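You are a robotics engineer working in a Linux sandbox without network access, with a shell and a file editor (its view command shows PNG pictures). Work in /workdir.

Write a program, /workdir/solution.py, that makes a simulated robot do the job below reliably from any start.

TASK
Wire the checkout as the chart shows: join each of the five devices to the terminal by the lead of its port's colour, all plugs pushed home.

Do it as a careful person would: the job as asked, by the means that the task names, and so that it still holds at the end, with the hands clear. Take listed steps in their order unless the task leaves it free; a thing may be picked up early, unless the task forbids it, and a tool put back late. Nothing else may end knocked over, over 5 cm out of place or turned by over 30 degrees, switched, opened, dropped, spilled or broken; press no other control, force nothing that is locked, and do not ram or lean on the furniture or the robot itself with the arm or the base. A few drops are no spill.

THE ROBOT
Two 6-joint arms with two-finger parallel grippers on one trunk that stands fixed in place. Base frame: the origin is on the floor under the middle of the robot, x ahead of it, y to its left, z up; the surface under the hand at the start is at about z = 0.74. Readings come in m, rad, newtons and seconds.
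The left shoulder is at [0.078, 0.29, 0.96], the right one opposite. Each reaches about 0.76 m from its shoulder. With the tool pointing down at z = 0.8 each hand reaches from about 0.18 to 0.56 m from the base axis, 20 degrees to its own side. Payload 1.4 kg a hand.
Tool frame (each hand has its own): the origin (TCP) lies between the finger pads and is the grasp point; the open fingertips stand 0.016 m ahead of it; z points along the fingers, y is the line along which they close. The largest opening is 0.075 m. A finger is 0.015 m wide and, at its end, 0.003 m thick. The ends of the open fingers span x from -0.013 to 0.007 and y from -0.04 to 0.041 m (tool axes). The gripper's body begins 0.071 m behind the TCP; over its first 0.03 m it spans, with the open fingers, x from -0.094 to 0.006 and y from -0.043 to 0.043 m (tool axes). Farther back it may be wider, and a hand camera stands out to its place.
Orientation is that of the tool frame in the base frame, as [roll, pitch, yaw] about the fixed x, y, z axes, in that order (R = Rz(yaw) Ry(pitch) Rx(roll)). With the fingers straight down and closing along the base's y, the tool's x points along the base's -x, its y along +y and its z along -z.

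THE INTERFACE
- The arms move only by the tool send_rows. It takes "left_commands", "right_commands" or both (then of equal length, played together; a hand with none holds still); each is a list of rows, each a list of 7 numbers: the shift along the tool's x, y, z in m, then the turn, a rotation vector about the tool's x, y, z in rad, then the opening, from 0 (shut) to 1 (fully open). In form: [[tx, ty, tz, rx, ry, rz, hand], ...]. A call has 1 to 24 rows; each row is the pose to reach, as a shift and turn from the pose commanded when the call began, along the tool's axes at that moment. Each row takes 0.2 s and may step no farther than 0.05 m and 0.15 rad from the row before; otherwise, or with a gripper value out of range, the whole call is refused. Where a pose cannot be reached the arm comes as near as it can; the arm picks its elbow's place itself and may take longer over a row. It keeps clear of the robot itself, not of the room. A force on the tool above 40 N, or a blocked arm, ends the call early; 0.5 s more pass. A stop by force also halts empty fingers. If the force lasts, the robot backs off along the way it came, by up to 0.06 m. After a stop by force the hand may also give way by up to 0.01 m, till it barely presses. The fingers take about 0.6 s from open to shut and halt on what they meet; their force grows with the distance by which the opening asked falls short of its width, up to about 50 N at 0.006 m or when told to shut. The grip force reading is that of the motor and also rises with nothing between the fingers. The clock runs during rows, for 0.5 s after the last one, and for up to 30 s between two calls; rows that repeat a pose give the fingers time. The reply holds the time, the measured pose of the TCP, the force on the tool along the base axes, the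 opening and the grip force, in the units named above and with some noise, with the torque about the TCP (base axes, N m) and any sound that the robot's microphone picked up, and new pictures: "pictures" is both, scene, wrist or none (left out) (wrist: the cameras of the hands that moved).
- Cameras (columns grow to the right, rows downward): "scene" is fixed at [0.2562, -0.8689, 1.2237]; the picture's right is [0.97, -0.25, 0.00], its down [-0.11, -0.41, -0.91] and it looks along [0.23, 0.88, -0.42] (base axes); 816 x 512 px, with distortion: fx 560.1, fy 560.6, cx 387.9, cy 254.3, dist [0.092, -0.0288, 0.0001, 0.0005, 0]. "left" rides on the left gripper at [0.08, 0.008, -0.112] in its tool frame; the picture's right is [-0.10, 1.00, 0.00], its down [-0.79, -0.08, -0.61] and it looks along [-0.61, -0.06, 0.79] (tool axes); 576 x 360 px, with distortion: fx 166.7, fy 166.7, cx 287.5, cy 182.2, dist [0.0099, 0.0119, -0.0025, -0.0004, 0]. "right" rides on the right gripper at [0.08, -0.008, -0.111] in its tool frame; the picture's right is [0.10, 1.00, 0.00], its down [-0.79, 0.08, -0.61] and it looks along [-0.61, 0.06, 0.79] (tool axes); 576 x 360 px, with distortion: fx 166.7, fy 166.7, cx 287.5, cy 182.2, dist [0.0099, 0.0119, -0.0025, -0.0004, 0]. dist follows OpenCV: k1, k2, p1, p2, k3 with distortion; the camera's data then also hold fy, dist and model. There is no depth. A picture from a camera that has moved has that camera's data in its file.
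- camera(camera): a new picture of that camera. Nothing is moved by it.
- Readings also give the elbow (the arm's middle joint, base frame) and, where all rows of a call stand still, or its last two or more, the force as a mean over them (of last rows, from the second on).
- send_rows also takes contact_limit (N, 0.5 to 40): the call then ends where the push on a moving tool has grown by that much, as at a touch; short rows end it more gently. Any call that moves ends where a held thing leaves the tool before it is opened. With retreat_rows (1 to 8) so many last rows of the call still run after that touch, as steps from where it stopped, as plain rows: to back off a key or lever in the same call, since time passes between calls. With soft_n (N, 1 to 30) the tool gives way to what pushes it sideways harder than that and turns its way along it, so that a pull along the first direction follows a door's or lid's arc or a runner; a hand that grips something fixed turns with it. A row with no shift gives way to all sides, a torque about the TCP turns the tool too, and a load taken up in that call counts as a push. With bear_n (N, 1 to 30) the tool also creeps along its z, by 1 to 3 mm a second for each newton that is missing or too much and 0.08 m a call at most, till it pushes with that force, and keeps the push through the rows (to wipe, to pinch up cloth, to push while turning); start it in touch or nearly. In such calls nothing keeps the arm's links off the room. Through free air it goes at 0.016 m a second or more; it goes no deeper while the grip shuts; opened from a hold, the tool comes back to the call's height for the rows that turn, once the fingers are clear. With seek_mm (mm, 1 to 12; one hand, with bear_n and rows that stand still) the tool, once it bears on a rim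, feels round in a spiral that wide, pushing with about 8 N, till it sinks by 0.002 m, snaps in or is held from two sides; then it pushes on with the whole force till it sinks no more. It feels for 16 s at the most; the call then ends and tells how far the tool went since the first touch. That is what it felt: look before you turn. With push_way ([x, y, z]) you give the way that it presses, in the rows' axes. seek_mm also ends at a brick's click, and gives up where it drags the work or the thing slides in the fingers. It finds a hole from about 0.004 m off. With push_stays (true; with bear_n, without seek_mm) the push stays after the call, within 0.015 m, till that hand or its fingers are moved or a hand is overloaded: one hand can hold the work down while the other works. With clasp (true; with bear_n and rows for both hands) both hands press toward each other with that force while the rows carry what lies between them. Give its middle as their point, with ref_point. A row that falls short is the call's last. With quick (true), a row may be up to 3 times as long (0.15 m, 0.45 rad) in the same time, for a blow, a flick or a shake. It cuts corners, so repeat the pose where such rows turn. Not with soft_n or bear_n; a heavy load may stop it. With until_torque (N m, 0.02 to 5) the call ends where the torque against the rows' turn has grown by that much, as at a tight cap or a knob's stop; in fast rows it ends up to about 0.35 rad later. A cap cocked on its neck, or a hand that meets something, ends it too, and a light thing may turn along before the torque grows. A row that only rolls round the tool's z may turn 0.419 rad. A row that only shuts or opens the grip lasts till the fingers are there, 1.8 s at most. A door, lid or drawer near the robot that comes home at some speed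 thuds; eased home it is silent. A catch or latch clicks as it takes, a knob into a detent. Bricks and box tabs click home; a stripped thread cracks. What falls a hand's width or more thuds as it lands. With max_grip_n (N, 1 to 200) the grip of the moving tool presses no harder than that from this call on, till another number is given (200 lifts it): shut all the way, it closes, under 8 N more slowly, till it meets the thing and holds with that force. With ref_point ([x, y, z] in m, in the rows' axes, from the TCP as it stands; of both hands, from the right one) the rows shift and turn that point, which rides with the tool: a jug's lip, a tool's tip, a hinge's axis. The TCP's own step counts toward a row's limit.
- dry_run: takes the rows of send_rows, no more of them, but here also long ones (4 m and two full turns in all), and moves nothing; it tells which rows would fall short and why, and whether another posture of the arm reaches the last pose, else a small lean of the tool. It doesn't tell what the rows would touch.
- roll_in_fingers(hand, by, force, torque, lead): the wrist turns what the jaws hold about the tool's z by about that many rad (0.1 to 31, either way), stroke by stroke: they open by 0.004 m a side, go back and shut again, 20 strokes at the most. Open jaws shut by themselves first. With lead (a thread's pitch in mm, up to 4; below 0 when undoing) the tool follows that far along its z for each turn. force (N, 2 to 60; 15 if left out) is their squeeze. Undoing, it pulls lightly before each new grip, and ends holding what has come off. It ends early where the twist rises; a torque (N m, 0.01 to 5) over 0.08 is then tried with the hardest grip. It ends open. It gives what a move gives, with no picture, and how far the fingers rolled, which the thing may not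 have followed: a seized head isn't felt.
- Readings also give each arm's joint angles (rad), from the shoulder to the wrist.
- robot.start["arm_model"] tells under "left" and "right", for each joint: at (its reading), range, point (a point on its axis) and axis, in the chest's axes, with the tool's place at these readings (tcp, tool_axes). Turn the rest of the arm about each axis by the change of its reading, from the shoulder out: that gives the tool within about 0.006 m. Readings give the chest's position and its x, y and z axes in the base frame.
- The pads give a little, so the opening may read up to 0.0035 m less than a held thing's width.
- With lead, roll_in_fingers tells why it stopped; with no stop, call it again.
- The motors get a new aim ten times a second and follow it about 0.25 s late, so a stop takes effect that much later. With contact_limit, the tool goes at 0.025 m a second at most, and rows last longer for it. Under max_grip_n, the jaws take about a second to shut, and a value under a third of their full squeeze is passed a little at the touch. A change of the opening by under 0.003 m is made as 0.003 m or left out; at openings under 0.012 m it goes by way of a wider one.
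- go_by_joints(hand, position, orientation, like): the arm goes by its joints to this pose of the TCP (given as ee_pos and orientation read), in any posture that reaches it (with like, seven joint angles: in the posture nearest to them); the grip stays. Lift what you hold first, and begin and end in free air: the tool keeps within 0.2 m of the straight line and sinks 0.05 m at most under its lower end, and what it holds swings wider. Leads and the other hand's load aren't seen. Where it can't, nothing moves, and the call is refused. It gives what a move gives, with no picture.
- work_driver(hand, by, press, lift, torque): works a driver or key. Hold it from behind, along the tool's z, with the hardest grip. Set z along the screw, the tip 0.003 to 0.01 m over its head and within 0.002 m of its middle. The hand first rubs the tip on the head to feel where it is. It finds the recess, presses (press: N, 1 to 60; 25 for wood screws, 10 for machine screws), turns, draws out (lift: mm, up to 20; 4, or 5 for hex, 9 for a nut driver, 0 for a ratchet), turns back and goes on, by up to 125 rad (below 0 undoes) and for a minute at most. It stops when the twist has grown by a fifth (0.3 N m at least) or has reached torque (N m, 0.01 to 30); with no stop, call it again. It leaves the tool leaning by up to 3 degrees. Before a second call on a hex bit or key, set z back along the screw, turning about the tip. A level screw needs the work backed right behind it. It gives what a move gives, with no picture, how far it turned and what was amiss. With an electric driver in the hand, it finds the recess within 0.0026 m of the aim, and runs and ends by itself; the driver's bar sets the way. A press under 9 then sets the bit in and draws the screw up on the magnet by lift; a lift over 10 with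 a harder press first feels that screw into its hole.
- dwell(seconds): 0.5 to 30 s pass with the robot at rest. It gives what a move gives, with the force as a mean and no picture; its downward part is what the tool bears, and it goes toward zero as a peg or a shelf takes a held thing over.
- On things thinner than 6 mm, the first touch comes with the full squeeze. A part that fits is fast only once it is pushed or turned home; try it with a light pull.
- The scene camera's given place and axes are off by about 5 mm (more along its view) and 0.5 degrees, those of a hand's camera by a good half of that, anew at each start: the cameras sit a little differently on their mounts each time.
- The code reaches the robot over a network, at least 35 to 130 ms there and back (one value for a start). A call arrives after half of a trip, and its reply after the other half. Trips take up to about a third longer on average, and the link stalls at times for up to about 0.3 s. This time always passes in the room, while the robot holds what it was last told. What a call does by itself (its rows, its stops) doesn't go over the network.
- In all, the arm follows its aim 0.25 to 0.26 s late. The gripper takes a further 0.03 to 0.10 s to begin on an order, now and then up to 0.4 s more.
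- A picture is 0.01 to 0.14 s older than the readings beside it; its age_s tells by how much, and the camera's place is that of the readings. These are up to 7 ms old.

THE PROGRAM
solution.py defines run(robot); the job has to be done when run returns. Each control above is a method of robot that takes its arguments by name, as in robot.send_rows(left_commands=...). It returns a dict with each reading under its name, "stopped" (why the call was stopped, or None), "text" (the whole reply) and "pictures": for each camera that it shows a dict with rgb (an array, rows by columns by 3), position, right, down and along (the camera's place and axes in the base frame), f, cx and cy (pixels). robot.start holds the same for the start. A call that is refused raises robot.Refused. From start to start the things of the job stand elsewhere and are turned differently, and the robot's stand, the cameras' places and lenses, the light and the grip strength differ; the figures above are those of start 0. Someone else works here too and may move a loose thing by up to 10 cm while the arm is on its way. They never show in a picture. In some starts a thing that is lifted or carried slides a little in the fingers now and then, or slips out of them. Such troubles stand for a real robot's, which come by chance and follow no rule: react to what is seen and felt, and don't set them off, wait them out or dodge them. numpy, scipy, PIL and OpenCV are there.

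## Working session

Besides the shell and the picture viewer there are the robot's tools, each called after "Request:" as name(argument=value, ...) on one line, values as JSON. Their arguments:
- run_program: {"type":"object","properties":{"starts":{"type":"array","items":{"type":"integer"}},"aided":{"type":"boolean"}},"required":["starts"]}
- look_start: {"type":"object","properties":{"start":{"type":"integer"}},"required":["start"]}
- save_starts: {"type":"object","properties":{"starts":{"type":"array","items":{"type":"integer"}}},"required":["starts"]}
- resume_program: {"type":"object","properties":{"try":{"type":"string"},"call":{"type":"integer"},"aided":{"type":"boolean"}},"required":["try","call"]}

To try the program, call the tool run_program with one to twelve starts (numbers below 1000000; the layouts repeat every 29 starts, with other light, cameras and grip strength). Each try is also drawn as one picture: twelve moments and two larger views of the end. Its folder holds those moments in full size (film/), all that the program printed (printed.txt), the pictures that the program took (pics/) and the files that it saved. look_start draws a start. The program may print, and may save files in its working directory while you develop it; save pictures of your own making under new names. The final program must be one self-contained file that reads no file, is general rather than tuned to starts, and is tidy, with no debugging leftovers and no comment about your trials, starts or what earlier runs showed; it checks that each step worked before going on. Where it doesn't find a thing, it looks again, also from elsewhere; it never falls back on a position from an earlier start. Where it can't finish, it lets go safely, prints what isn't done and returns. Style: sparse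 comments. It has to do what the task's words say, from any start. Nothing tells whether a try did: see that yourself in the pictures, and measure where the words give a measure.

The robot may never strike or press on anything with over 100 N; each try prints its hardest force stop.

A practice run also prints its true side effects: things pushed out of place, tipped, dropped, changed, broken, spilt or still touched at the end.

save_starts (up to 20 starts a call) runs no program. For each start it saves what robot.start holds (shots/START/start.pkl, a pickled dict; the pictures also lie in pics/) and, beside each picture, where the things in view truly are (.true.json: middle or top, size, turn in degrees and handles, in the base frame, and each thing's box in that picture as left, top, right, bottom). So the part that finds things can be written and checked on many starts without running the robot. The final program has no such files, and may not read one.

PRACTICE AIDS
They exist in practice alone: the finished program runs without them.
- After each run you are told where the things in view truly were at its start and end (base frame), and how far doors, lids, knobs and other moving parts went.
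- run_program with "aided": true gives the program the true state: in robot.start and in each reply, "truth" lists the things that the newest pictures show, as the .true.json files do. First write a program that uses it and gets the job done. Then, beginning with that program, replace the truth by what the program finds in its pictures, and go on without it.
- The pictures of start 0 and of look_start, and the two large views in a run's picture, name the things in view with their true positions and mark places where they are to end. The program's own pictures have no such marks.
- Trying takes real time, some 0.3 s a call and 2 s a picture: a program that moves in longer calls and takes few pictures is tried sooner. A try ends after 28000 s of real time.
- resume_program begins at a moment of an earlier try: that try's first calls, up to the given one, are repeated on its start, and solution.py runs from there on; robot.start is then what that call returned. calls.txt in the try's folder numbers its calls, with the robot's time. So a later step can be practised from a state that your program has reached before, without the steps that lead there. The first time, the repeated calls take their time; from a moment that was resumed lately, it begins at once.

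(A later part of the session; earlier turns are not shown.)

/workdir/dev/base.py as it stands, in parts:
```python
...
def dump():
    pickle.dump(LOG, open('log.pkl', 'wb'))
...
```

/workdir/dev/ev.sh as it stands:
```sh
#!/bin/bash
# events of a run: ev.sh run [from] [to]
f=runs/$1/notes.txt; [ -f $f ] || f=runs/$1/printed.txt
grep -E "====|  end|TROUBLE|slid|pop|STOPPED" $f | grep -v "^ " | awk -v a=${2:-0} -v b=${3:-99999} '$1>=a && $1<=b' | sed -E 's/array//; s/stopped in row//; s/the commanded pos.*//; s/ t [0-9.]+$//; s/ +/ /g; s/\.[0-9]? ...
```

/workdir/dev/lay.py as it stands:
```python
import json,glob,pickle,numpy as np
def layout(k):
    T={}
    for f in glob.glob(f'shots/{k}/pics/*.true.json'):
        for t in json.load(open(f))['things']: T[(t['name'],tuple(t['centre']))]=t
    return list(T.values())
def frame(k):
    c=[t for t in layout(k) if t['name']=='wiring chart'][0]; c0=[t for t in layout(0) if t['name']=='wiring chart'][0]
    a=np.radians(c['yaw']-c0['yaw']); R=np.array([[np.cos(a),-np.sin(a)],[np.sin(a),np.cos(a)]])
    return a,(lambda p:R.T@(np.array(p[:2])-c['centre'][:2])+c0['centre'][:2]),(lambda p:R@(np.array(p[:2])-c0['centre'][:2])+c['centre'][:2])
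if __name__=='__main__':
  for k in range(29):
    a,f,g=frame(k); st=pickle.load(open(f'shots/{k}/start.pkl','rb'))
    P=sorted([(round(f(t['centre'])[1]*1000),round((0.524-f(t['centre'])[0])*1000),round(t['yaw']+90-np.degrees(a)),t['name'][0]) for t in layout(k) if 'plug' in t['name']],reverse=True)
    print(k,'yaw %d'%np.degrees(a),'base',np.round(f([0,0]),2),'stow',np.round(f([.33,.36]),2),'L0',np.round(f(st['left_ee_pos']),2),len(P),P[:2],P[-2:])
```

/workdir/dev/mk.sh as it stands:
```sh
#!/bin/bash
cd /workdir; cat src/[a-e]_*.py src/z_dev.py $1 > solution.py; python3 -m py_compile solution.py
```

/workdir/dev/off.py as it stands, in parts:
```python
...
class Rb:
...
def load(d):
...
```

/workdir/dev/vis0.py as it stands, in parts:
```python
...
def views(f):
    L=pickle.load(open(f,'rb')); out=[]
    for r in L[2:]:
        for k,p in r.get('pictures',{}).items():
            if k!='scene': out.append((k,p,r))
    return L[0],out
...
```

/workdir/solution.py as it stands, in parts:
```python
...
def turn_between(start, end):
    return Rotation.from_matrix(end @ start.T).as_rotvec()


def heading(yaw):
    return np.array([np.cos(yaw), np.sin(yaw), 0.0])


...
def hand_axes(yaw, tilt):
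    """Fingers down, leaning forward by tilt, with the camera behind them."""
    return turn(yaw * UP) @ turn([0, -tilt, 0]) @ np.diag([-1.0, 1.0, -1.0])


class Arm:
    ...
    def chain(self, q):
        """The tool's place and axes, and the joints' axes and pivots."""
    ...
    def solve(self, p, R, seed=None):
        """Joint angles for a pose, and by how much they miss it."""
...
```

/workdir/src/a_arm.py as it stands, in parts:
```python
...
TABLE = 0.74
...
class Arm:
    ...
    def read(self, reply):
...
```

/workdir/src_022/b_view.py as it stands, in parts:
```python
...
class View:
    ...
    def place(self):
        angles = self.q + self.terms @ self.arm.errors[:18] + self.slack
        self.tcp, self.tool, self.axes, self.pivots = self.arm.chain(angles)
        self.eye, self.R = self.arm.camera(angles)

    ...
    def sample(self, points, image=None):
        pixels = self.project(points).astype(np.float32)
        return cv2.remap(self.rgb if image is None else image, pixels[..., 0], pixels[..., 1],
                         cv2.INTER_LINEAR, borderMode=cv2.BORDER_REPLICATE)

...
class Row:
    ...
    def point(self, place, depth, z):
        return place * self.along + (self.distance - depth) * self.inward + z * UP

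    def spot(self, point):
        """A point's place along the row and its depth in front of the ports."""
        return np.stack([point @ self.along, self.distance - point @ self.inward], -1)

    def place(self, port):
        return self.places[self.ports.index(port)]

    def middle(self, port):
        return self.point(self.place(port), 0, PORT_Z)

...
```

View /workdir/tmp/a.png

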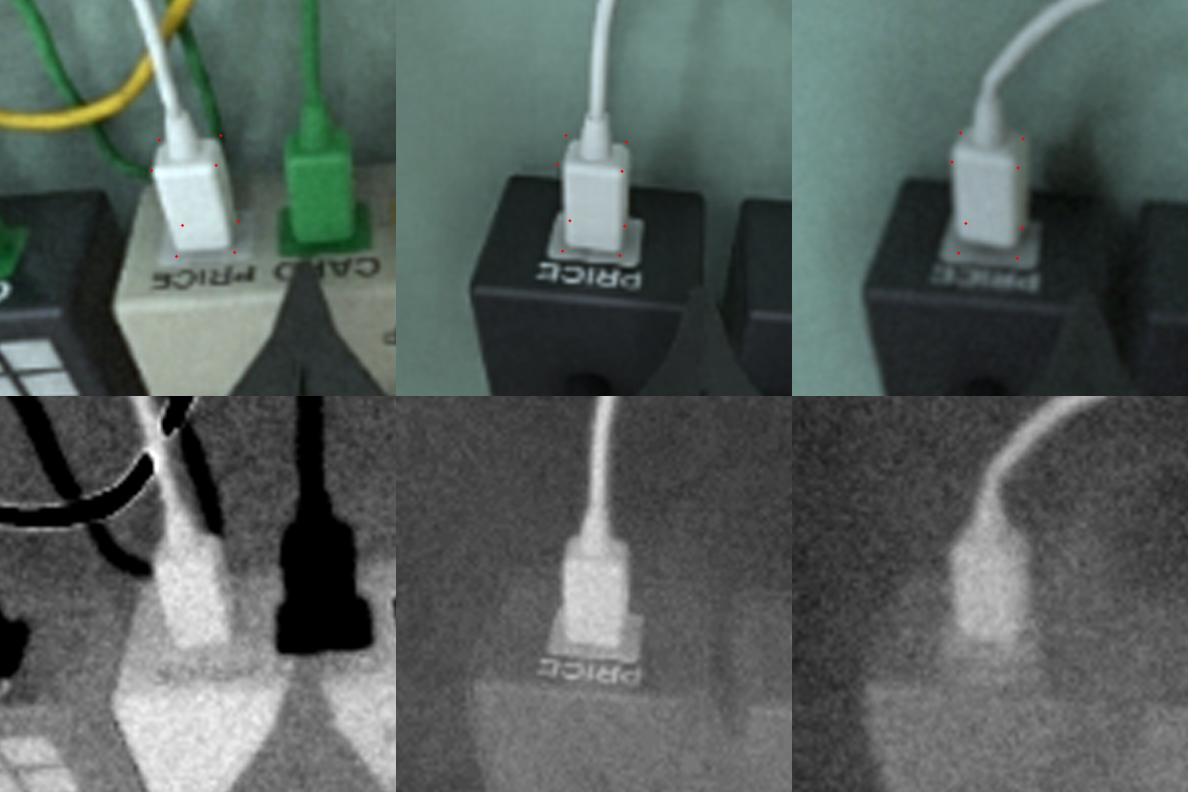

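```bash
cd /workdir; python3 dev/lay.py | sed -E "s/stow.*L0 \[[^]]*\]//; s/np\.[a-z0-9]+//g; s/[',]//g" | cut -c1-150
```

```text
Traceback (most recent call last):
  File "/workdir/dev/lay.py", line 13, in <module>
    a,f,g=frame(k); st=pickle.load(open(f'shots/{k}/start.pkl','rb'))
          ~~~~~^^^
  File "/workdir/dev/lay.py", line 8, in frame
    c=[t for t in layout(k) if t['name']=='wiring chart'][0]; c0=[t for t in layout(0) if t['name']=='wiring chart'][0]
      ~~~~~~~~~~~~~~~~~~~~~~~~~~~~~~~~~~~~~~~~~~~~~~~~~~~^^^
IndexError: list index out of range
```

View /workdir/shots/7/pics/000_scene.png

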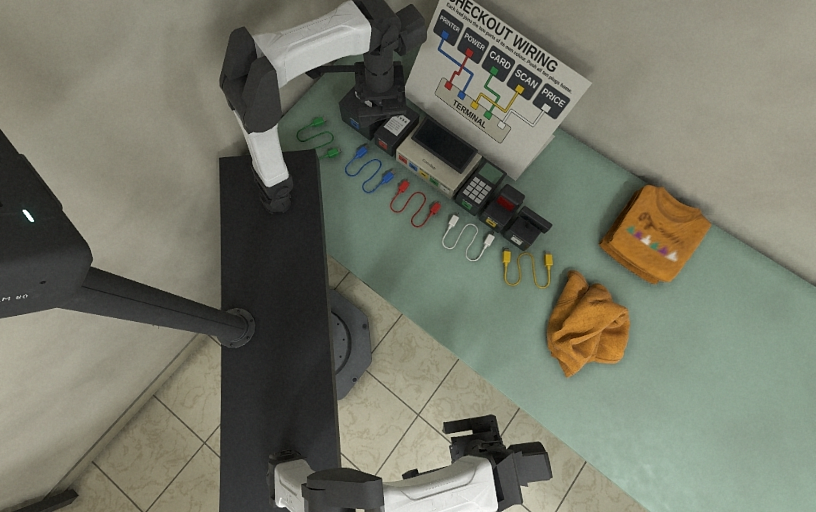

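```bash
cd /workdir; ls shots/0/pics shots/1/pics; python3 - <<'E'
import json,glob,numpy as np
for k in range(29):
    T={}
    for f in glob.glob(f'shots/{k}/pics/*.true.json'):
        for t in json.load(open(f))['things']: T[(t['name'],tuple(t['centre']))]=t
    c=[t for t in T.values() if t['name']=='wiring chart']
    P=sorted([(round(t['centre'][1]*1000),round(t['centre'][0]*1000),round(t['yaw']+90),t['name'][0]) for t in T.values() if 'plug' in t['name']],reverse=True)
    print(k,(c[0]['centre'][:2],c[0]['yaw']) if c else None,len(P),' '.join('%s%d,%d,%d'%(p[3],p[1],p[0],p[2]) for p in P[:2]+P[-2:]))
E
```

```text
shots/0/pics:
000_left.json
000_left.png
000_left.true.json
000_right.json
000_right.png
000_right.true.json
000_scene.json
000_scene.png
000_scene.true.json

shots/1/pics:
000_left.json
000_left.png
000_left.true.json
000_right.json
000_right.png
000_right.true.json
000_scene.json
000_scene.png
000_scene.true.json
0 None 10 g478,310,0 g477,202,0 y469,-317,20 y506,-418,20
1 None 10 g377,280,-20 b492,180,-26 y454,-310,0 y453,-418,0
2 None 10 g398,400,19 g433,297,19 y287,-198,17 y318,-302,17
3 None 10 g350,331,25 g396,233,25 y486,-327,-15 y458,-431,-15
4 None 10 g361,217,-5 b461,185,-1 y447,-287,-4 y441,-395,-3
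5 None 10 g343,210,-3 b439,195,-4 w417,-232,-7 y355,-314,5
6 None 10 g517,341,-34 g456,252,-34 y353,-264,25 y398,-362,25
7 ([0.624, 0.553], -48.0) 10 g164,580,18 g197,477,18 y632,120,77 y738,100,81
8 None 10 g392,343,13 g416,238,13 y437,-293,-23 y395,-393,-23
9 None 10 g559,389,-34 g499,299,-34 y358,-266,25 y404,-364,25
10 None 10 g397,484,16 g427,380,16 y384,-169,21 y423,-270,21
11 None 10 g511,459,-11 g491,353,-11 y469,-178,-8 y453,-285,-8
12 None 10 g389,342,-12 g366,236,-12 w447,-226,15 y394,-279,26
13 None 10 g367,281,-7 b460,191,-9 y459,-340,37 y524,-427,37
14 None 10 g469,387,9 g487,280,10 y433,-273,-4 y425,-381,-4
15 None 10 g367,207,-14 b461,193,-4 y326,-209,16 y357,-312,16
16 None 10 g552,426,-39 g484,341,-39 y347,-224,29 y399,-318,29
17 None 10 g476,351,-2 g472,243,-2 w481,-232,-5 y352,-335,15
18 None 10 g420,298,56 g501,196,31 y472,-284,25 y517,-382,25
19 None 10 g363,260,-9 g346,154,-9 w490,-278,13 y376,-364,9
20 None 10 g450,329,17 g482,225,17 y415,-298,37 y480,-385,37
21 None 10 g411,466,-26 g363,369,-26 w410,-136,22 y310,-231,20
22 None 10 g454,450,-15 g425,346,-15 y415,-212,22 y455,-312,22
23 None 10 g456,421,-33 g398,330,-33 y408,-243,-13 y384,-348,-13
24 ([0.584, 0.541], -46.0) 10 g102,585,51 g186,517,51 y499,53,16 y528,-51,16
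25 None 10 g315,227,-15 b414,196,-1 y373,-304,28 y424,-399,28
26 None 10 g489,392,4 g496,285,4 y467,-292,-28 y417,-387,-28
27 None 10 g374,241,-15 b474,196,-1 y478,-314,-31 y422,-407,-31
28 None 10 g369,370,-36 g305,282,-36 y418,-190,4 y425,-298,4
```

```bash
cd /workdir; dev/ev.sh 024_start7 | head -30; tail -5 runs/024_start7/notes.txt | cut -c1-200; dev/ev.sh 024_start24 | head -30; python3 - <<'E'
exec(open('dev/off.py').read())
for k in (7,24):
    row=load(f'runs/024_start{k}')
    print(k,np.degrees(row.yaw),row.distance,[(p.colour[0],round(row.place(p)*1000)) for p in sorted(row.ports,key=row.place)])
    for a in row.arms: print(a.name,row.spot(a.shoulder),np.degrees(a.limits).round().tolist())
    print([tuple(row.middle(p)[:2].round(3).tolist()) for p in sorted(row.ports,key=row.place)][::3])
    print([(t['name'][0],(row.spot(np.array(t['centre']))*1000).round().tolist()) for t in row.log[0]['truth'] if 'plug' in t['name']])
a=row.arms[0]; print(a.rest,a.axes.round(2),a.pivots,a.tcp,a.tool.round(2))
E
```

```text
40 shift red [-125 49] 4 left 0 0 -> (([-51, 128 ]), 0)
67 wire white [-186 48] 7 left 0 0 -> -116.5
82 slid moved [1 0 4] [0 -11 -0] tip [0 0 10] score 0.63 from tcp [10 0 -7 ] pitch 11.8
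101 end [14 0 0] [-0 -0 0] [483 311 774] -45 89
106 TROUBLE the white plug cannot be moved
106 TROUBLE the white plug cannot be moved
106 wire white [-117 14] 0 left 0 0 -> -117.3
119 ['heard: pop']
131 shift green [203 97] -28 left 0 0 -> (([-83, 160 ]), 0)
144 TROUBLE the fingers did not get round the green plug
144 shift red [-14 65] -45 left 0 0 -> (([-115, 128 ]), 0)
174 shift green [201 97] -29 left 0 0 -> (([-35, 144 ]), 0)
188 TROUBLE the fingers did not get round the green plug
188 TROUBLE the blue plug cannot be moved
188 TROUBLE the blue plug cannot be moved
188 TROUBLE the white plug cannot be moved
188 TROUBLE the white plug cannot be moved
190 shift red [-141 131] -2 left 0 0 -> (([-51, 160 ]), 0)
232 TROUBLE no yellow plug was found within reach
232 TROUBLE a move was refused: row 1 steps farther than a row can; nothing moved
231 plugs r: b:(33 59 -8),(140 45 -6) g:(201 95 -29),(299 48 -27) y:(-357 43 32) w:(-149 173 2),(-215 137 44)
232 plugs r: b:(33 59 -8),(140 45 -6) g:(201 95 -29),(299 48 -27) y:(-357 43 32) w:(-149 173 2),(-215 137 44)
232 plugs r: b:(33 59 -8),(140 45 -6) g:(201 95 -29),(299 48 -27) y:(-357 43 32) w:(-149 173 2),(-215 137 44)
232 TROUBLE no yellow plug was found within reach
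232 TROUBLE a move was refused: row 1 steps farther than a row can; nothing moved
48 shift red [-130 88] 9 left 0 0 -> (([-149, 160 ]), 0)
74 TROUBLE the white plug cannot be moved
74 TROUBLE the white plug cannot be moved
74 TROUBLE the white plug cannot be moved
74 TROUBLE the white plug cannot be moved
74 shift red [-28 113 ] -6 right 0.72 0 -> (([-21, 160 ]), 29)
105 TROUBLE the blue plug cannot be moved
105 TROUBLE the blue plug cannot be moved
105 TROUBLE the blue plug cannot be moved
105 TROUBLE the blue plug cannot be moved
105 shift blue [12 59] -3 left 0 0 -> (([-53, 80 ]), 0)
131 shift white [-190 65] 18 left 0 0 -> (([-245, 160 ]), 0)
161 TROUBLE the red plug cannot be moved
161 TROUBLE the red plug cannot be moved
7 44.24524243567702 0.5730248348305682 [('w', -351), ('y', -271), ('g', -191), ('w', -118), ('g', -82), ('y', -46), ('b', -10), ('r', 26), ('r', 97), ('b', 199)]
left [0.1731 0.3207] [[-148.0, 173.0], [-88.0, 118.0], [2.0, 175.0], [-88.0, 88.0], [2.0, 178.0], [-118.0, 118.0]]
right [-0.2567  0.7393] [[-148.0, 173.0], [-88.0, 118.0], [2.0, 175.0], [-88.0, 88.0], [2.0, 178.0], [-118.0, 118.0]]
[(0.655, 0.148), (0.493, 0.315), (0.418, 0.392), (0.271, 0.543)]
[('b', [143.0, 43.0]), ('b', [35.0, 56.0]), ('r', [-16.0, 50.0]), ('r', [-124.0, 46.0]), ('g', [301.0, 51.0]), ('g', [204.0, 99.0]), ('y', [-355.0, 37.0]), ('y', [-443.0, -25.0]), ('w', [-185.0, 42.0]), ('w', [-292.0, 25.0])]
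24 46.615964136543624 0.5315856680600323 [('w', -366), ('y', -286), ('g', -206), ('w', -133), ('g', -96), ('y', -60), ('b', -25), ('r', 11), ('r', 82), ('b', 184)]
left [0.1624 0.2721] [[-148.0, 173.0], [-88.0, 118.0], [2.0, 175.0], [-88.0, 88.0], [2.0, 178.0], [-118.0, 118.0]]
right [-0.2497  0.7082] [[-148.0, 173.0], [-88.0, 118.0], [2.0, 175.0], [-88.0, 88.0], [2.0, 178.0], [-118.0, 118.0]]
[(0.631, 0.135), (0.462, 0.295), (0.383, 0.369), (0.231, 0.513)]
[('b', [118.0, 53.0]), ('b', [11.0, 63.0]), ('r', [-27.0, 116.0]), ('r', [-134.0, 98.0]), ('g', [328.0, 36.0]), ('g', [220.0, 28.0]), ('y', [-326.0, 150.0]), ('y', [-419.0, 206.0]), ('w', [-193.0, 75.0]), ('w', [-298.0, 48.0])]
[-0.1777 -0.0969  1.8579  1.3806  1.5773 -0.1895] [[ 0.    0.   -1.  ]
 [-0.18  0.98  0.  ]
 [-0.18  0.98  0.  ]
 [-0.18  0.98  0.  ]
 [ 0.98  0.18  0.  ]
 [ 0.   -0.01  1.  ]] [[ 0.06    0.3    -0.0409]
 [ 0.0797  0.3035  0.    ]
 [ 0.0546  0.299   0.2628]
 [ 0.3025  0.3435  0.2754]
 [ 0.3414  0.3505  0.2014]
 [ 0.3025  0.3438  0.1661]] [0.2583 0.3451 0.0351] [[-1.    0.01 -0.  ]
 [ 0.01  1.    0.01]
 [ 0.    0.01 -1.  ]]
```

View /workdir/runs/024_start24/film.png

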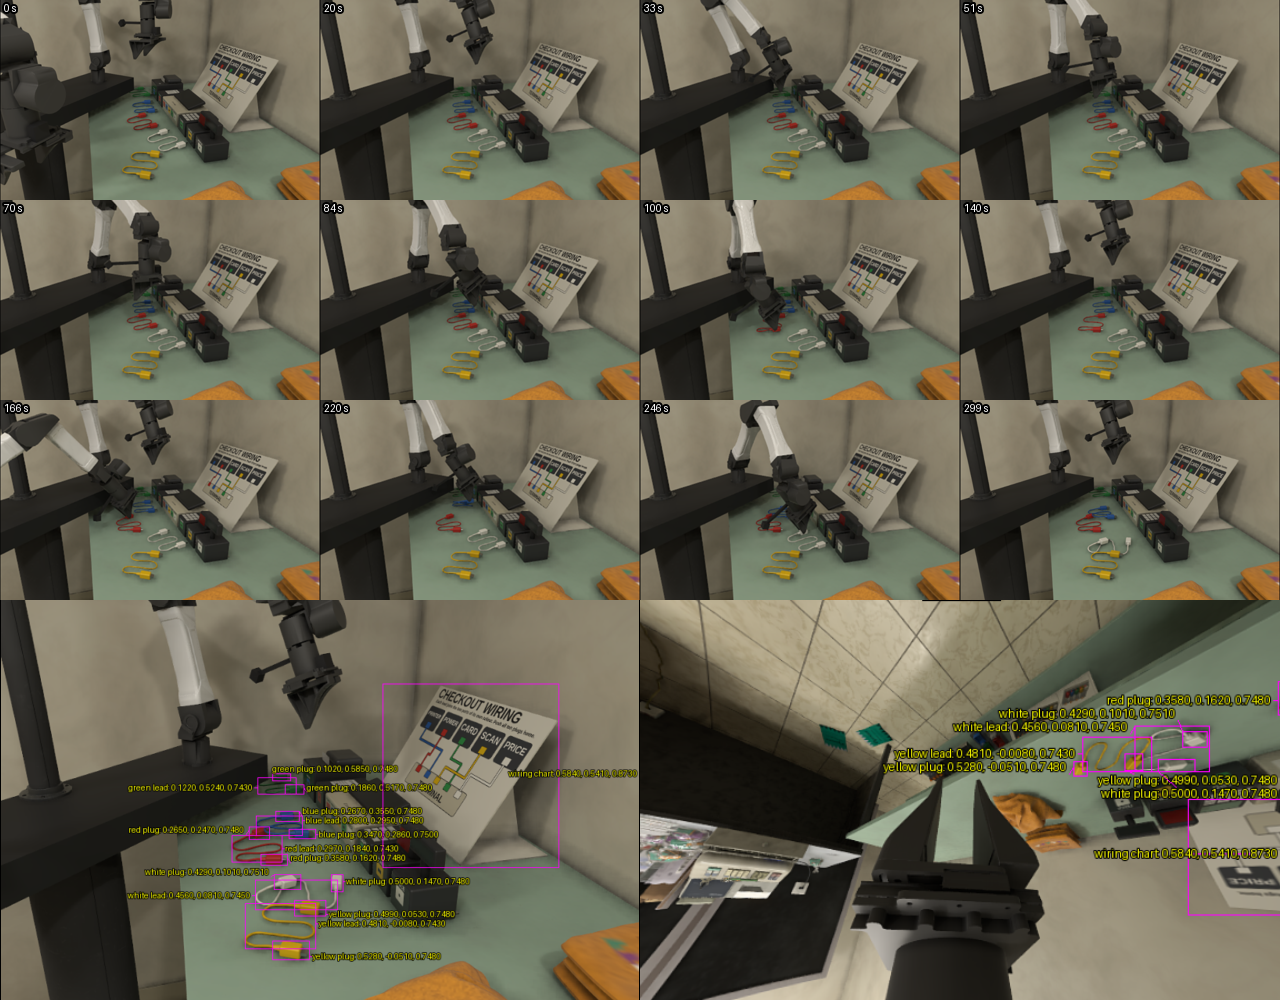

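```bash
cd /workdir; grep -l dry_run dev/*.py runs/*/solution.py | head; cat > dev/x4.py <<'E'
def main(job):
    arm=job.arms[0]; rb=REC.robot; out=[]
    rng=np.random.default_rng(0)
    P,R0=arm.chain(arm.command)[:2]
    while len(out)<450:
        r=rng.uniform(0.12,0.36); a=rng.uniform(-0.7,1.7); z=rng.choice([0.762,0.785,0.81,0.85])
        p=np.r_[(arm.shoulder+r*heading(a))[:2],z]; yaw=a+rng.uniform(-1.3,1.3); tilt=rng.choice([0,0.3,0.45,0.6,0.72])
        R=hand_axes(yaw,tilt); q,miss=arm.solve(p,R)
        if miss>1e-3: continue
        cam=p+R@arm.mount[0]
        d=np.linalg.norm(np.maximum(cam-[0.16,0.39,0.84],0))
        if not 0.005<d<0.075: continue
        up=np.r_[(arm.shoulder+0.36*heading(a))[:2],0.95]
        rows=[[float(x) for x in (*R0.T@(to-P),*R0.T@turn_between(R0,A),0.4)] for to,A in ((up,hand_axes(a,0.3)),(np.r_[up[:2],z],R),(p,R))]
        try: t=rb.dry_run(left_commands=rows); t=t['text'] if isinstance(t,dict) else str(t)
        except rb.Refused as e: t='REF '+str(e)
        out.append((p,yaw,tilt,q,cam,t))
    pickle.dump(out,open('dry.pkl','wb'))
    for o in out[:6]: print(o[-1][:300])
E
dev/mk.sh dev/x4.py; python3 - <<'E'
import json,numpy as np
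c=json.load(open('/workdir/shots/7/pics/000_scene.json')); print({k:c[k] for k in c if k!='model'})
P=np.array(c['position']); 
for px in ((317,151),(219,157),(335,512),(220,512)):
    r=np.array(c['right'])*(px[0]-c['cx'])/c['f']+np.array(c['down'])*(px[1]-c['cy'])/c['f']+c['along']
    print(px,[ (P+r*(z-P[2])/r[2]).round(3) for z in (0.84,0.87)])
E
```

```text
runs/005_start0/solution.py
runs/005_start4/solution.py
runs/015_start0/solution.py
{'position': [0.2907, -0.131, 1.8491], 'right': [0.994, -0.1094, 0.0], 'down': [-0.1055, -0.9588, -0.2638], 'along': [0.0289, 0.2622, -0.9646], 'f': 423.5, 'cx': 387.9, 'cy': 254.3, 'fy': 423.8, 'dist': [0.092, -0.0288, 0.0001, 0.0005, 0], 'age_s': 0.121}
(317, 151) [array([0.165, 0.446, 0.84 ]), array([0.169, 0.428, 0.87 ])]
(219, 157) [array([-0.093,  0.456,  0.84 ]), array([-0.081,  0.439,  0.87 ])]
(335, 512) [array([ 0.148, -0.407,  0.84 ]), array([ 0.152, -0.399,  0.87 ])]
(220, 512) [array([-0.094, -0.38 ,  0.84 ]), array([-0.083, -0.373,  0.87 ])]
```

Request:
run_program(starts=[7], aided=true)

```text
start 7: the program ran to its end; ended at 21 s after 450 calls; force stops 0; side effects: none; picture: runs/025_start7/film.png
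truly, at the start (base frame, m): blue lead middle [0.284, 0.407, 0.743]; blue plug middle [0.28, 0.472, 0.748], turned -52.0 degrees; blue plug middle [0.346, 0.386, 0.748], turned -52.0 degrees; red lead middle [0.401, 0.29, 0.743]; red plug middle [0.386, 0.353, 0.748], turned -44.0 degrees; red plug middle [0.464, 0.279, 0.748], turned -43.0 degrees; green lead middle [0.147, 0.518, 0.743]; green plug middle [0.164, 0.58, 0.748], turned -72.0 degrees; green plug middle [0.197, 0.477, 0.748], turned -72.0 degrees; yellow lead middle [0.678, 0.075, 0.743]; yellow plug middle [0.632, 0.12, 0.748], turned -13.0 degrees; yellow plug middle [0.738, 0.1, 0.748], turned -9.0 degrees; white lead middle [0.53, 0.177, 0.743]; white plug middle [0.509, 0.238, 0.748], turned -37.0 degrees; white plug middle [0.596, 0.173, 0.748], turned -37.0 degrees; wiring chart middle [0.624, 0.553, 0.873], turned -48.0 degrees
truly, at the end (base frame, m): blue lead middle [0.284, 0.407, 0.743]; blue plug middle [0.28, 0.472, 0.748], turned -52.0 degrees; blue plug middle [0.346, 0.386, 0.748], turned -52.0 degrees; red lead middle [0.401, 0.29, 0.743]; red plug middle [0.386, 0.353, 0.748], turned -44.0 degrees; red plug middle [0.464, 0.279, 0.748], turned -43.0 degrees; green lead middle [0.147, 0.518, 0.743]; green plug middle [0.164, 0.58, 0.748], turned -72.0 degrees; green plug middle [0.197, 0.477, 0.748], turned -72.0 degrees; yellow lead middle [0.678, 0.075, 0.743]; yellow plug middle [0.632, 0.12, 0.748], turned -13.0 degrees; yellow plug middle [0.738, 0.1, 0.748], turned -9.0 degrees; white lead middle [0.53, 0.177, 0.743]; white plug middle [0.509, 0.238, 0.748], turned -37.0 degrees; white plug middle [0.596, 0.173, 0.748], turned -37.0 degrees; wiring chart middle [0.624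, 0.553, 0.873], turned -48.0 degrees
left hand would fall short: row 3 (row 3: the arm would meet the robot's body; short by 0.042 m and 0.0 rad; no clear posture reaches the last pose from here; it does with the tool turned by [-0.192, -0.349, -0.349] rad about the base axes)
every row is in reach
left hand would fall short: row 3 (row 3: the arm would meet the robot's body; short by 0.008 m and 0.0 rad; no clear posture reaches the last pose from here; it does with the tool turned by [-0.157, -0.209, -0.052] rad about the base axes)
left hand would fall short: row 3 (row 3: the arm would meet the robot's body; short by 0.052 m and 0.0 rad; no clear posture reaches the last pose from here; it does with the tool turned by [-0.227, 0.052, -0.105] rad about the base axes)
left hand would fall short: row 3 (row 3: the arm would meet the robot's body; short by 0.056 m and 0.0 rad; no clear posture reaches the last pose from here; it does with the tool turned by [-0.419, -0.262, -0.157] rad about the base axes)
left hand would fall short: row 3 (row 3: the arm would meet the robot's body; short by 0.028 m and 0.0 rad; no clear posture reaches the last pose from here; it does with the tool turned by [-0.262, 0.0, 0.0] rad about the base axes)
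cpu 2.873994019 FILLED 0 {'red': 0, 'blue': 0, 'green': 0, 'yellow': 0, 'white': 0}
```

```bash
cd /workdir; cat > dev/x5.py <<'E'
exec(open('dev/off.py').read())
import re
from scipy.optimize import minimize
D=pickle.load(open('runs/025_start7/dry.pkl','rb')); arm=Arm(Rb(pickle.load(open('runs/025_start7/log.pkl','rb'))['log'][0]),'left')
from collections import Counter as Cn
print(Cn(re.sub(r'[-\d.]+','#',d[-1])[:95] for d in D).most_common(8))
bad=np.array(['row 3' in d[-1] for d in D]); 
P=np.array([d[0] for d in D]); R=np.array([hand_axes(d[1],d[2]) for d in D])
def gap(pt,corner): return np.linalg.norm(np.maximum(P+R@pt-corner,0),axis=1)
cam=arm.mount[0]
for yend in (0.39,0.41,0.43,0.45,0.47,0.49,1):
    g=gap(cam,[0.16,yend,0.84]); print(yend,[(t,int((bad&(g>t)).sum()),int((~bad&(g<t)).sum())) for t in (0.025,0.033,0.04,0.05)])
g=gap(cam,[0.16,0.45,0.84])
for i in np.flatnonzero(bad&(g>0.033))[:25]: print(P[i].round(3),round(D[i][1],2),D[i][2],D[i][3].round(2),D[i][4].round(3),round(g[i],3),re.findall(r'row 3: (.{30}).*?short by ([\d.]+)',D[i][-1]))
E
python3 dev/x5.py
```

```text
[("left hand would fall short: row # (row #: the arm would meet the robot's body; short by # m and", 252), ('every row is in reach', 198)]
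0.39 [(0.025, 190, 2), (0.033, 153, 7), (0.04, 101, 36), (0.05, 63, 69)]
0.41 [(0.025, 163, 2), (0.033, 122, 10), (0.04, 75, 44), (0.05, 40, 85)]
0.43 [(0.025, 139, 6), (0.033, 104, 17), (0.04, 62, 59), (0.05, 37, 99)]
0.45 [(0.025, 134, 10), (0.033, 103, 19), (0.04, 62, 63), (0.05, 37, 99)]
0.47 [(0.025, 134, 10), (0.033, 103, 19), (0.04, 62, 63), (0.05, 37, 99)]
0.49 [(0.025, 134, 10), (0.033, 103, 19), (0.04, 62, 63), (0.05, 37, 99)]
1 [(0.025, 134, 10), (0.033, 103, 19), (0.04, 62, 63), (0.05, 37, 99)]
[0.133 0.428 0.85 ] 2.27 0.72 [-0.51 -0.31  2.68  0.93  2.28  1.81] [0.213 0.321 0.881] 0.067 [("the arm would meet the robot's", '0.052')]
[0.212 0.403 0.81 ] 1.71 0.45 [-0.42 -0.18  2.71  0.47  2.    1.26] [0.222 0.283 0.876] 0.071 [("the arm would meet the robot's", '0.011')]
[0.15  0.406 0.81 ] 1.39 0.3 [-0.84 -0.44  2.86  0.46  1.73  0.53] [0.123 0.3   0.893] 0.053 [("the arm would meet the robot's", '0.057')]
[0.128 0.417 0.785] 0.77 0.0 [-0.98  0.01  2.71  0.42  1.57 -0.21] [0.065 0.367 0.896] 0.056 [("the arm would meet the robot's", '0.04')]
[0.144 0.428 0.785] 2.24 0.72 [-0.48  0.02  2.79  0.5   2.27  1.83] [0.221 0.319 0.816] 0.061 [("the arm would meet the robot's", '0.085')]
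[0.198 0.321 0.81 ] -0.04 0.45 [-0.2  -0.68  2.98  0.4   1.46 -0.22] [0.079 0.334 0.876] 0.036 [("the arm would meet the robot's", '0.051')]
[0.183 0.405 0.85 ] 1.27 0.72 [-0.31 -0.8   2.91  0.57  2.14  0.82] [0.136 0.28  0.881] 0.041 [("the arm would meet the robot's", '0.042')]
[0.22  0.431 0.81 ] 0.31 0.45 [-0.75 -0.23  2.78  0.18  1.38 -0.4 ] [0.103 0.402 0.876] 0.036 [("the arm would meet the robot's", '0.009')]
[0.17  0.355 0.762] 1.69 0.0 [-0.75  0.01  2.87  0.26  1.57  0.93] [0.171 0.274 0.873] 0.035 [("the arm would meet the robot's", '0.072')]
[0.2   0.311 0.85 ] 0.0 0.72 [-0.16 -1.31  2.99  0.74  1.47 -0.12] [0.066 0.318 0.881] 0.041 [("the arm would meet the robot's", '0.061')]
[0.122 0.404 0.85 ] 1.44 0.6 [-0.71 -1.09  2.92  0.84  1.96  0.64] [0.097 0.278 0.897] 0.057 [("the arm would meet the robot's", '0.047')]
[0.22  0.173 0.785] -1.35 0.72 [ 0.35 -0.11  2.95 -0.15  0.98 -0.86] [0.199 0.305 0.816] 0.039 [("the arm would meet the robot's", '0.018')]
[0.158 0.375 0.762] 1.35 0.0 [-0.83  0.07  2.81  0.26  1.57  0.52] [0.133 0.299 0.873] 0.033 [("the arm would meet the robot's", '0.085')]
[0.203 0.193 0.85 ] -0.87 0.6 [ 0.53 -0.73  2.87  0.42  1.38 -0.28] [0.126 0.297 0.897] 0.057 [("the arm would meet the robot's", '0.006')]
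[0.214 0.17  0.81 ] -0.42 0.45 [ 0.75 -0.26  2.8   0.17  1.71  0.3 ] [0.108 0.227 0.876] 0.036 [("the arm would meet the robot's", '0.02')]
[0.219 0.301 0.85 ] 0.54 0.6 [ 0.26 -0.75  2.86  0.58  1.99  0.7 ] [0.105 0.242 0.897] 0.057 [("the arm would meet the robot's", '0.011')]
[0.195 0.33  0.762] -0.09 0.0 [-0.15  0.14  2.73  0.28  1.57 -0.24] [0.117 0.346 0.873] 0.033 [("the arm would meet the robot's", '0.007')]
[0.206 0.302 0.81 ] 0.0 0.45 [-0.01 -0.64  2.97  0.35  1.57 -0.01] [0.086 0.309 0.876] 0.036 [("the arm would meet the robot's", '0.042')]
[0.202 0.376 0.81 ] 1.35 0.3 [-0.45 -0.28  2.77  0.46  1.8   0.88] [0.171 0.271 0.893] 0.054 [("the arm would meet the robot's", '0.031')]
[0.105 0.442 0.81 ] 1.76 0.3 [-1.24 -0.38  2.84  0.42  1.72  0.5 ] [0.118 0.333 0.893] 0.053 [("the arm would meet the robot's", '0.027')]
[0.171 0.218 0.81 ] -1.58 0.3 [ 0.6  -0.4   2.84  0.53  1.32 -0.97] [0.18  0.327 0.893] 0.057 [("the arm would meet the robot's", '0.064')]
[0.048 0.477 0.785] 0.71 0.0 [-1.47  0.11  2.6   0.43  1.57 -0.76] [-0.018  0.432  0.896] 0.056 [("the arm would meet the robot's", '0.011')]
[0.194 0.226 0.81 ] -1.0 0.45 [ 0.38 -0.52  2.92  0.36  1.32 -0.57] [0.136 0.331 0.876] 0.036 [("the arm would meet the robot's", '0.045')]
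[0.047 0.427 0.81 ] 0.48 0.3 [-1.73 -0.42  2.85  0.62  1.29 -1.23] [-0.054  0.384  0.893] 0.053 [("the arm would meet the robot's", '0.071')]
[0.175 0.256 0.85 ] -0.8 0.72 [-0.17 -1.16  2.95  0.89  0.99 -0.84] [0.089 0.357 0.881] 0.041 [("the arm would meet the robot's", '0.038')]
```

```bash
cd /workdir; cat >> dev/x5.py <<'E'
print('----')
def box(pt,corner): 
    X=P+R@np.array(pt,float); d=X-corner
    return np.linalg.norm(np.maximum(d,0),axis=1)+np.minimum(d.max(1),0)
def col(pt): return np.linalg.norm((P+R@np.array(pt,float)-arm.shoulder)[:,:2],axis=1)
best=[]
for yend in (0.41,0.43,0.45):
  c=np.array([0.16,yend,0.84])
  for t1 in (0.03,0.033,0.036):
    for t2 in (0.07,0.08,0.09,0.1,0.11):
      for t3 in (0.03,0.04,0.05,0.06,0.07):
        for zb in (-0.05,-0.08,-0.11):
          for q2 in (2.8,2.9,3.1):
            m=np.minimum.reduce([box(cam,c)-t1,col(cam)-t2,box([-0.035,0,zb],c)-t3,(q2-np.array([d[3][2] for d in D]))/10])
            best.append((3*int((bad&(m>0)).sum())+int((~bad&(m<0)).sum()),int((bad&(m>0)).sum()),yend,t1,t2,t3,zb,q2,m))
best.sort(key=lambda b:b[0])
for b in best[:6]: print(b[:-1])
m=best[0][-1]
for i in np.flatnonzero(bad&(m>0))[:25]: print(P[i].round(3),round(D[i][1],2),D[i][2],D[i][3].round(2),D[i][4].round(3),round(m[i],3),re.findall(r'row 3: .*?short by ([\d.]+)',D[i][-1]))
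E
python3 dev/x5.py | sed -n '/----/,$p'
```

```text
----
(67, 10, 0.43, 0.033, 0.1, 0.07, -0.05, 2.9)
(67, 10, 0.43, 0.033, 0.1, 0.07, -0.05, 3.1)
(67, 9, 0.45, 0.03, 0.1, 0.07, -0.05, 3.1)
(68, 9, 0.43, 0.033, 0.08, 0.07, -0.05, 2.8)
(68, 9, 0.43, 0.033, 0.11, 0.07, -0.05, 2.9)
(68, 9, 0.43, 0.033, 0.11, 0.07, -0.05, 3.1)
[0.133 0.428 0.85 ] 2.27 0.72 [-0.51 -0.31  2.68  0.93  2.28  1.81] [0.213 0.321 0.881] 0.001 ['0.052']
[0.22  0.431 0.81 ] 0.31 0.45 [-0.75 -0.23  2.78  0.18  1.38 -0.4 ] [0.103 0.402 0.876] 0.003 ['0.009']
[0.048 0.477 0.785] 0.71 0.0 [-1.47  0.11  2.6   0.43  1.57 -0.76] [-0.018  0.432  0.896] 0.0 ['0.011']
[0.12  0.414 0.85 ] 2.29 0.6 [-0.62 -0.48  2.73  0.96  2.17  1.69] [0.199 0.312 0.897] 0.001 ['0.065']
[0.135 0.417 0.85 ] 2.02 0.72 [-0.41 -0.48  2.77  0.89  2.29  1.62] [0.186 0.293 0.881] 0.001 ['0.059']
[0.177 0.342 0.85 ] -0.72 0.72 [-1.   -0.49  2.78  0.99  0.86 -1.77] [0.082 0.436 0.881] 0.002 ['0.027']
[0.054 0.489 0.81 ] 2.41 0.45 [-1.46 -0.24  2.77  0.33  1.93  0.9 ] [0.138 0.402 0.876] 0.002 ['0.008']
[0.077 0.466 0.85 ] 0.35 0.6 [-1.82 -0.37  2.68  0.77  0.97 -1.45] [-0.047  0.429  0.897] 0.01 ['0.014']
[0.165 0.217 0.85 ] 0.28 0.6 [ 1.11 -0.63  2.8   0.85  2.16  1.35] [0.039 0.19  0.897] 0.001 ['0.03']
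[0.19  0.342 0.85 ] 1.18 0.72 [ 0.28 -0.63  2.83  0.84  2.29  1.42] [0.132 0.222 0.881] 0.006 ['0.026']
```

```bash
cd /workdir; cat > dev/x6.py <<'E'
exec(open('dev/off.py').read())
# side view of a finger from the scene camera, and the faces of the devices
st=pickle.load(open('shots/0/start.pkl','rb')); c=st['pictures']['scene']
R=Rotation.from_euler('xyz',st['right_orientation']).as_matrix(); p=np.array(st['right_ee_pos'])
x,z=np.meshgrid(np.arange(0.11,-0.11,-0.0004),np.arange(-0.15,0.03,0.0004))
X=p+np.dstack([x,np.full(x.shape,-0.04),z])@R.T
A=np.array([c['right'],c['down'],c['along']]).T; Y=(X-c['position'])@A
px=cv2.projectPoints(Y.reshape(-1,3),np.zeros(3),np.zeros(3),np.array([[c['f'],0,c['cx']],[0,c['f'],c['cy']],[0,0,1]]),np.array(c['dist'],float))[0].reshape(*x.shape,2).astype(np.float32)
im=cv2.remap(np.asarray(c['rgb']),px[...,0],px[...,1],cv2.INTER_CUBIC)[...,::-1].copy(); im=np.clip(im*1.8,0,255).astype(np.uint8)
for k in range(0,550,25): cv2.line(im,(k,0),(k,450),(0,255,255) if k==275 else (90,90,0),1)
for k in range(0,450,25): cv2.line(im,(0,k),(550,k),(0,255,255) if k==375 else (90,90,0),1)
row=load('runs/024_start6'); v=max(row.views[:14],key=lambda v:v.eye@row.along)
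s,h=np.meshgrid(np.arange(0.33,0.05,-0.0004),np.arange(0.17,-0.01,-0.0004)); im2=np.clip(v.sample(row.point(s[...,None],0,TABLE+h[...,None]))[...,::-1]*1.6,0,255).astype(np.uint8).copy()
for k in range(0,450,25): cv2.line(im2,(0,k),(700,k),(0,255,255) if k==425 else (90,90,0),1)
cv2.imwrite('tmp/a.png',np.hstack([im[:450],im2[:450]]))
E
python3 dev/x6.py
```

```text
(no output)
```

View /workdir/tmp/a.png

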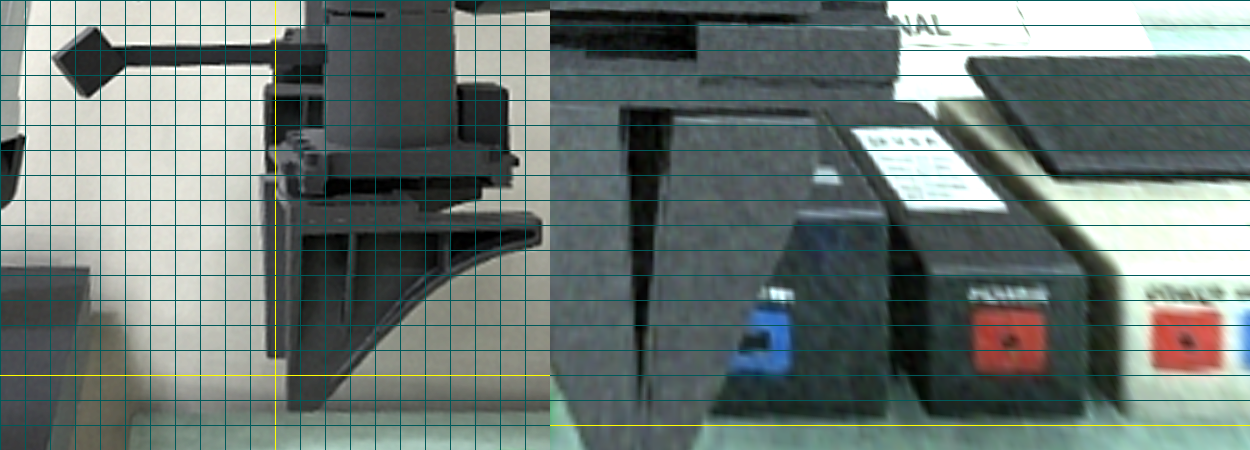

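```bash
cd /workdir; dev/ev.sh 024_start9 | cut -c1-100 | head -90
```

```text
63 shift red [-74 53] 10 right 0 0 -> (([-27, 144 ]), 0)
94 wire white [-146 121] 33 right 0 0 -> -72.4
109 slid moved [-1 -0 2] [-0 -10 0] tip [-1 0 7] score 0.52 from tcp [9 0 -9] pitch 11.2
126 end [17 0 0] [0 -0 -0] [511 -72 774] -90 90
131 wire white [-195 66] -23 right 0 0 -> -304.3
165 end [11 0 1] [0 1 -0] [507 -305 775] -90 87
184 STOPPED 10 (right hand): the arm was blocked; 
185 end [9 -0 1] [0 3 -0] [505 -305 777] -90 84
201 STOPPED 10 (right hand): the arm was blocked; 
202 end [9 0 2] [0 1 0] [505 -305 776] -90 85
217 STOPPED 11 (right hand): the arm was blocked; 
218 end [2 -0 -3] [-0 4 0 ] [498 -306 772] -90 82
234 TROUBLE the white plug did not go in
246 wire white [-210 119 ] -43 right 0 0 -> -304.4
262 slid moved [-6 -0 2] [0 1 0] tip [-6 0 1] score 0.75 from tcp [6 0 -10] pitch -1.8
275 TROUBLE the white plug is askew in the fingers
287 wire white [-209 116] -41 right 0 0 -> -304.4
320 end [5 -0 2] [-0 2 -0] [497 -305 779] -91 88
337 STOPPED 10 (right hand): the arm was blocked; 
338 end [9 0 0] [-0 3 -0 ] [506 -305 776] -90 86
354 end [14 0 1] [0 -0 0] [511 -305 774] -90 89
357 shift red [39 92] -50 left 0 0 -> (([-27, 80 ]), 0)
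385 wire blue [179 40] -27 left 0 0 -> 244.5
416 end [17 0 -0] [-0 1 -0] [511 245 774] -91 90
421 wire blue [98 84] -42 left 0 0 -> 35.7
457 end [15 0 -0] [-0 1 -0] [511 36 774] -91 89
460 shift red [-128 123] -35 right 0 0 -> (([-123, 160 ]), 0)
492 shift red [-34 107] -30 left 0 0 -> (([36, 128 ]), 0)
523 wire red [38 130 ] 0 left 0 0 -> 142.3
559 end [12 1 -0] [-0 1 -0] [509 143 774] -91 89
564 wire red [30 110 ] -58 left 0 0 -> 71.4
603 end [13 0 -1] [-0 1 -0] [509 72 774] -91 90
606 wire yellow [-267 165] 26 right 0 0 -> -0.8
645 end [11 0 0] [0 0 -0] [509 0 774] -90 90
650 shift yellow [-129 136] -73 left 0 0 -> (([-139, 128 ]), 0)
678 wire yellow [-133 114] -64 right 0 0 -> -225.5
709 end [4 1 4] [0 2 0] [500 -224 780] -90 88
727 STOPPED 10 (right hand): the arm was blocked; 
728 end [5 0 1] [0 3 -0] [505 -225 776] -90 86
746 end [9 0 1] [0 0 -0] [509 -225 774] -90 89
761 wire green [297 25] -33 left 0.72 0 -> -145.4
782 TROUBLE the left arm fell short
785 STOPPED 3 (left hand): the arm was blocked; 
789 wire green [171 166] 4 right 0 0 -> -145.4
811 slid moved [-5 -0 7] [0 3 0 ] tip [-6 -0 5] score 0.77 from tcp [-0 0 -7] pitch -2.8
826 TROUBLE the green plug is askew in the fingers
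838 wire green [-65 153] 27 right 0 0 -> -145.4
855 slid moved [-5 -0 3] [0 -0 0] tip [-5 -0 3] score 0.74 from tcp [5 -0 -7] pitch 1.0
872 end [-1 -0 -2] [-0 1 -0] [500 -145 770] -90 88
888 end [9 0 1] [-0 2 -0] [509 -145 775] -90 87
893 wire green [-253 65] -27 right 0 0 -> -36.2
911 slid moved [-8 -1 0] [0 -7 -0] tip [-9 -1 4] score 0.65 from tcp [-2 -0 -12] pitch 6.7
920 TROUBLE the right arm fell short
941 TROUBLE no green plug was found within reach
972 wire green [-145 14] 0 right 0 0 -> -145.5
986 ['heard: pop']
1011 wire green [-154 224] 40 right 0 0 -> -145.5
1029 slid moved [0 -0 1] [0 11 -0] tip [-0 -1 -4 ] score 0.53 from tcp [3 0 -8 ] pitch -11.4
1041 TROUBLE the green plug is askew in the fingers
1044 wire green [-203 123] 9 right 0 0 -> -145.5
1059 slid moved [-3 -1 0 ] [0 4 0] tip [-3 -1 -1] score 0.39 from tcp [8 -0 -12] pitch -3.6
1076 STOPPED 10 (right hand): the arm was blocked; 
1077 end [10 -0 -0] [-0 1 -0] [505 -145 775] -90 87
1093 STOPPED 10 (right hand): the arm was blocked; 
1094 end [9 0 0] [0 4 -0] [504 -145 776] -90 84
1108 end [4 -0 5] [-0 1 0 ] [499 -146 780] -90 86
1125 end [9 0 0] [-0 3 -0] [504 -145 776] -90 84
1139 TROUBLE the green plug did not go in
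1142 wire green [-60 82] 46 right 0 0 -> -36.3
1153 TROUBLE the fingers did not get round the green plug
1155 wire green [-63 82] 46 right 0 0 -> -36.3
1168 TROUBLE the fingers did not get round the green plug
```

```bash
cd /workdir; awk '$1>=131 && $1<=186' runs/024_start9/notes.txt | grep -v look | cut -c1-150 | sed -E 's/ +/ /g'; python3 - <<'E'
import pickle,numpy as np
for k in (6,8,9,10,11,12,13,14):
    L=pickle.load(open(f'/workdir/runs/024_start{k}/log.pkl','rb'))['log']
    print(k,np.median([r[s+'_gripper_force'] for r in L[1:] for s in ('left','right') if 0.016<r[s+'_opening']<0.019]),np.median([r[s+'_opening'] for r in L[1:] for s in ('left','right') if 0.016<r[s+'_opening']<0.019]))
E
```

```text
131 plugs r:(41 93 -52),(-25 141 -5) b:(85 89 -31),(180 40 -29) g:(298 25 -34) y:(-363 120 26),(-266 165 25) w:(-195 66 -23)
131 ==== wire white [-195. 66.5] -23 right 0.6 0 -> -304.3 t 178.3
136 low [ 0.461 -0.1882 0.7491] -23.0 0.75
143 shut [0.6 1.5 0.2] 0.0168 lift 0.0
143 hold moved [0.9 1.2 0. ] [-0. 0. 0.1] tip [ 0.9 1.3 -0. ] score 0.68 from tcp [ 10.1 1.2 -10.4] pitch -0.0
146 check moved [-0. -0.2 0.1] [ 0. -0. 0.] tip [-0. -0.2 0.1] score 0.68 from tcp [ 10. 1. -10.4] pitch -0.3
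149 step [-23.9 -0.7 0.8] [0.1 0.9 0.1] [ 472. -306. 775.] -90.0 89
150 step [-17.5 -0.8 2.1] [0.1 0.7 0.1] [ 479. -306. 776.] -90.0 89
151 step [-12.9 -0.9 -0.2] [0.1 0.7 0.1] [ 484. -306. 774.] -90.0 89
153 step [-7.3 -1.4 0.8] [-0.1 1.4 -0. ] [ 489. -307. 775.] -90.0 88
154 step [-7. -0.5 -0.9] [-0.1 1.6 0.1] [ 489. -306. 774.] -90.0 88
155 step [-5.7 -0.3 -0.6] [-0. 1.5 -0. ] [ 490. -306. 774.] -90.0 88
156 step [-2.2 0.4 1.2] [-0. 1.1 -0. ] [ 494. -305. 775.] -90.0 89
157 step [-1. 0.4 -0.9] [-0. 1.3 -0. ] [ 495. -305. 773.] -90.0 88
158 step [2.9 0.4 1.2] [-0. 0.9 0. ] [ 499. -305. 775.] -90.0 89
159 step [3.8 0.4 0.3] [-0. 1.1 0. ] [ 499. -305. 775.] -90.0 89
160 step [4.1 0.4 0.3] [-0. 1.7 0. ] [ 500. -305. 775.] -90.0 88
161 lean [5.8 0.3 1.1] [-0. 1.1 0. ] 6 [ 501. -305. 775.] -90.0 88
162 lean [6.5 0.3 1.1] [-0. 1. -0.] 12 [ 501. -305. 775.] -90.0 88
163 lean [11.9 0.3 1.9] [ 0.1 -0. -0.1] 22 [ 507. -305. 775.] -90.0 88
164 lean [12.3 0.1 1.7] [-0. 1.2 -0.1] 24 [ 507. -305. 775.] -90.0 87
165 end [11.4 0.7 1.2] [ 0. 1.2 -0.1] [ 507. -305. 775.] -90.0 87
167 step [-25.7 1. -1.4] [-0. 4. -0.1] [ 470. -304. 774.] -90.0 84
168 step [-18.6 1.1 4.1] [-0.1 3.2 0.1] [ 477. -305. 779.] -90.0 85
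169 step [-13.4 0.8 3. ] [-0.1 3.1 0.2] [ 482. -305. 778.] -90.0 85
170 step [-9.2 0.9 1.2] [-0.1 3.2 0.2] [ 486. -305. 776.] -90.0 85
172 step [-4.5 -0.2 -0.1] [-0.2 3.2 0.1] [ 491. -305. 775.] -90.0 85
173 step [-2. -0.6 0.7] [-0.2 3.8 -0. ] [ 494. -305. 776.] -90.0 84
174 step [-0.9 -0.6 -0.1] [-0.2 3.8 -0.1] [ 495. -305. 775.] -90.0 84
175 step [-0.1 0.1 -0.5] [0.1 3.8 0.1] [ 496. -305. 775.] -90.0 84
176 step [ 1.5 -0.1 -0.5] [0.1 3.7 0.1] [ 497. -305. 775.] -90.0 84
177 step [ 3. -0.2 0.3] [ 0.1 4. -0. ] [ 499. -305. 776.] -90.0 84
178 step [ 3.1 -0.4 0.3] [ 0.1 4. -0.1] [ 499. -305. 776.] -90.0 84
179 step [ 3.2 -0.2 0.3] [0. 4. 0.] [ 499. -305. 776.] -90.0 84
180 step [ 3.3 -0.4 0.2] [ 0. 4. -0.1] [ 499. -305. 776.] -90.0 84
181 lean [ 4. -0.1 0.9] [0.1 3.8 0. ] 6 [ 499. -305. 776.] -90.0 84
182 lean [ 6.5 -0.2 2.2] [ 0.1 3.2 -0. ] 12 [ 501. -305. 777.] -90.0 84
183 lean [9.8 0. 2.1] [0. 3. 0.] 22 [ 505. -305. 776.] -90.0 84
184 STOPPED stopped in row 10 (right hand): the arm was blocked; the commanded pos
184 lean [ 9.1 -0.2 1.6] [ 0. 3.6 -0.1] 24 [ 505. -305. 777.] -90.0 84
185 end [ 9.3 -0.2 1.6] [ 0. 3.5 -0.1] [ 505. -305. 777.] -90.0 84
6 56.0 0.0168
8 57.0 0.0167
9 55.0 0.0168
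10 57.0 0.017
11 57.0 0.0166
12 59.0 0.0168
13 50.0 0.0169
14 60.0 0.0167
```

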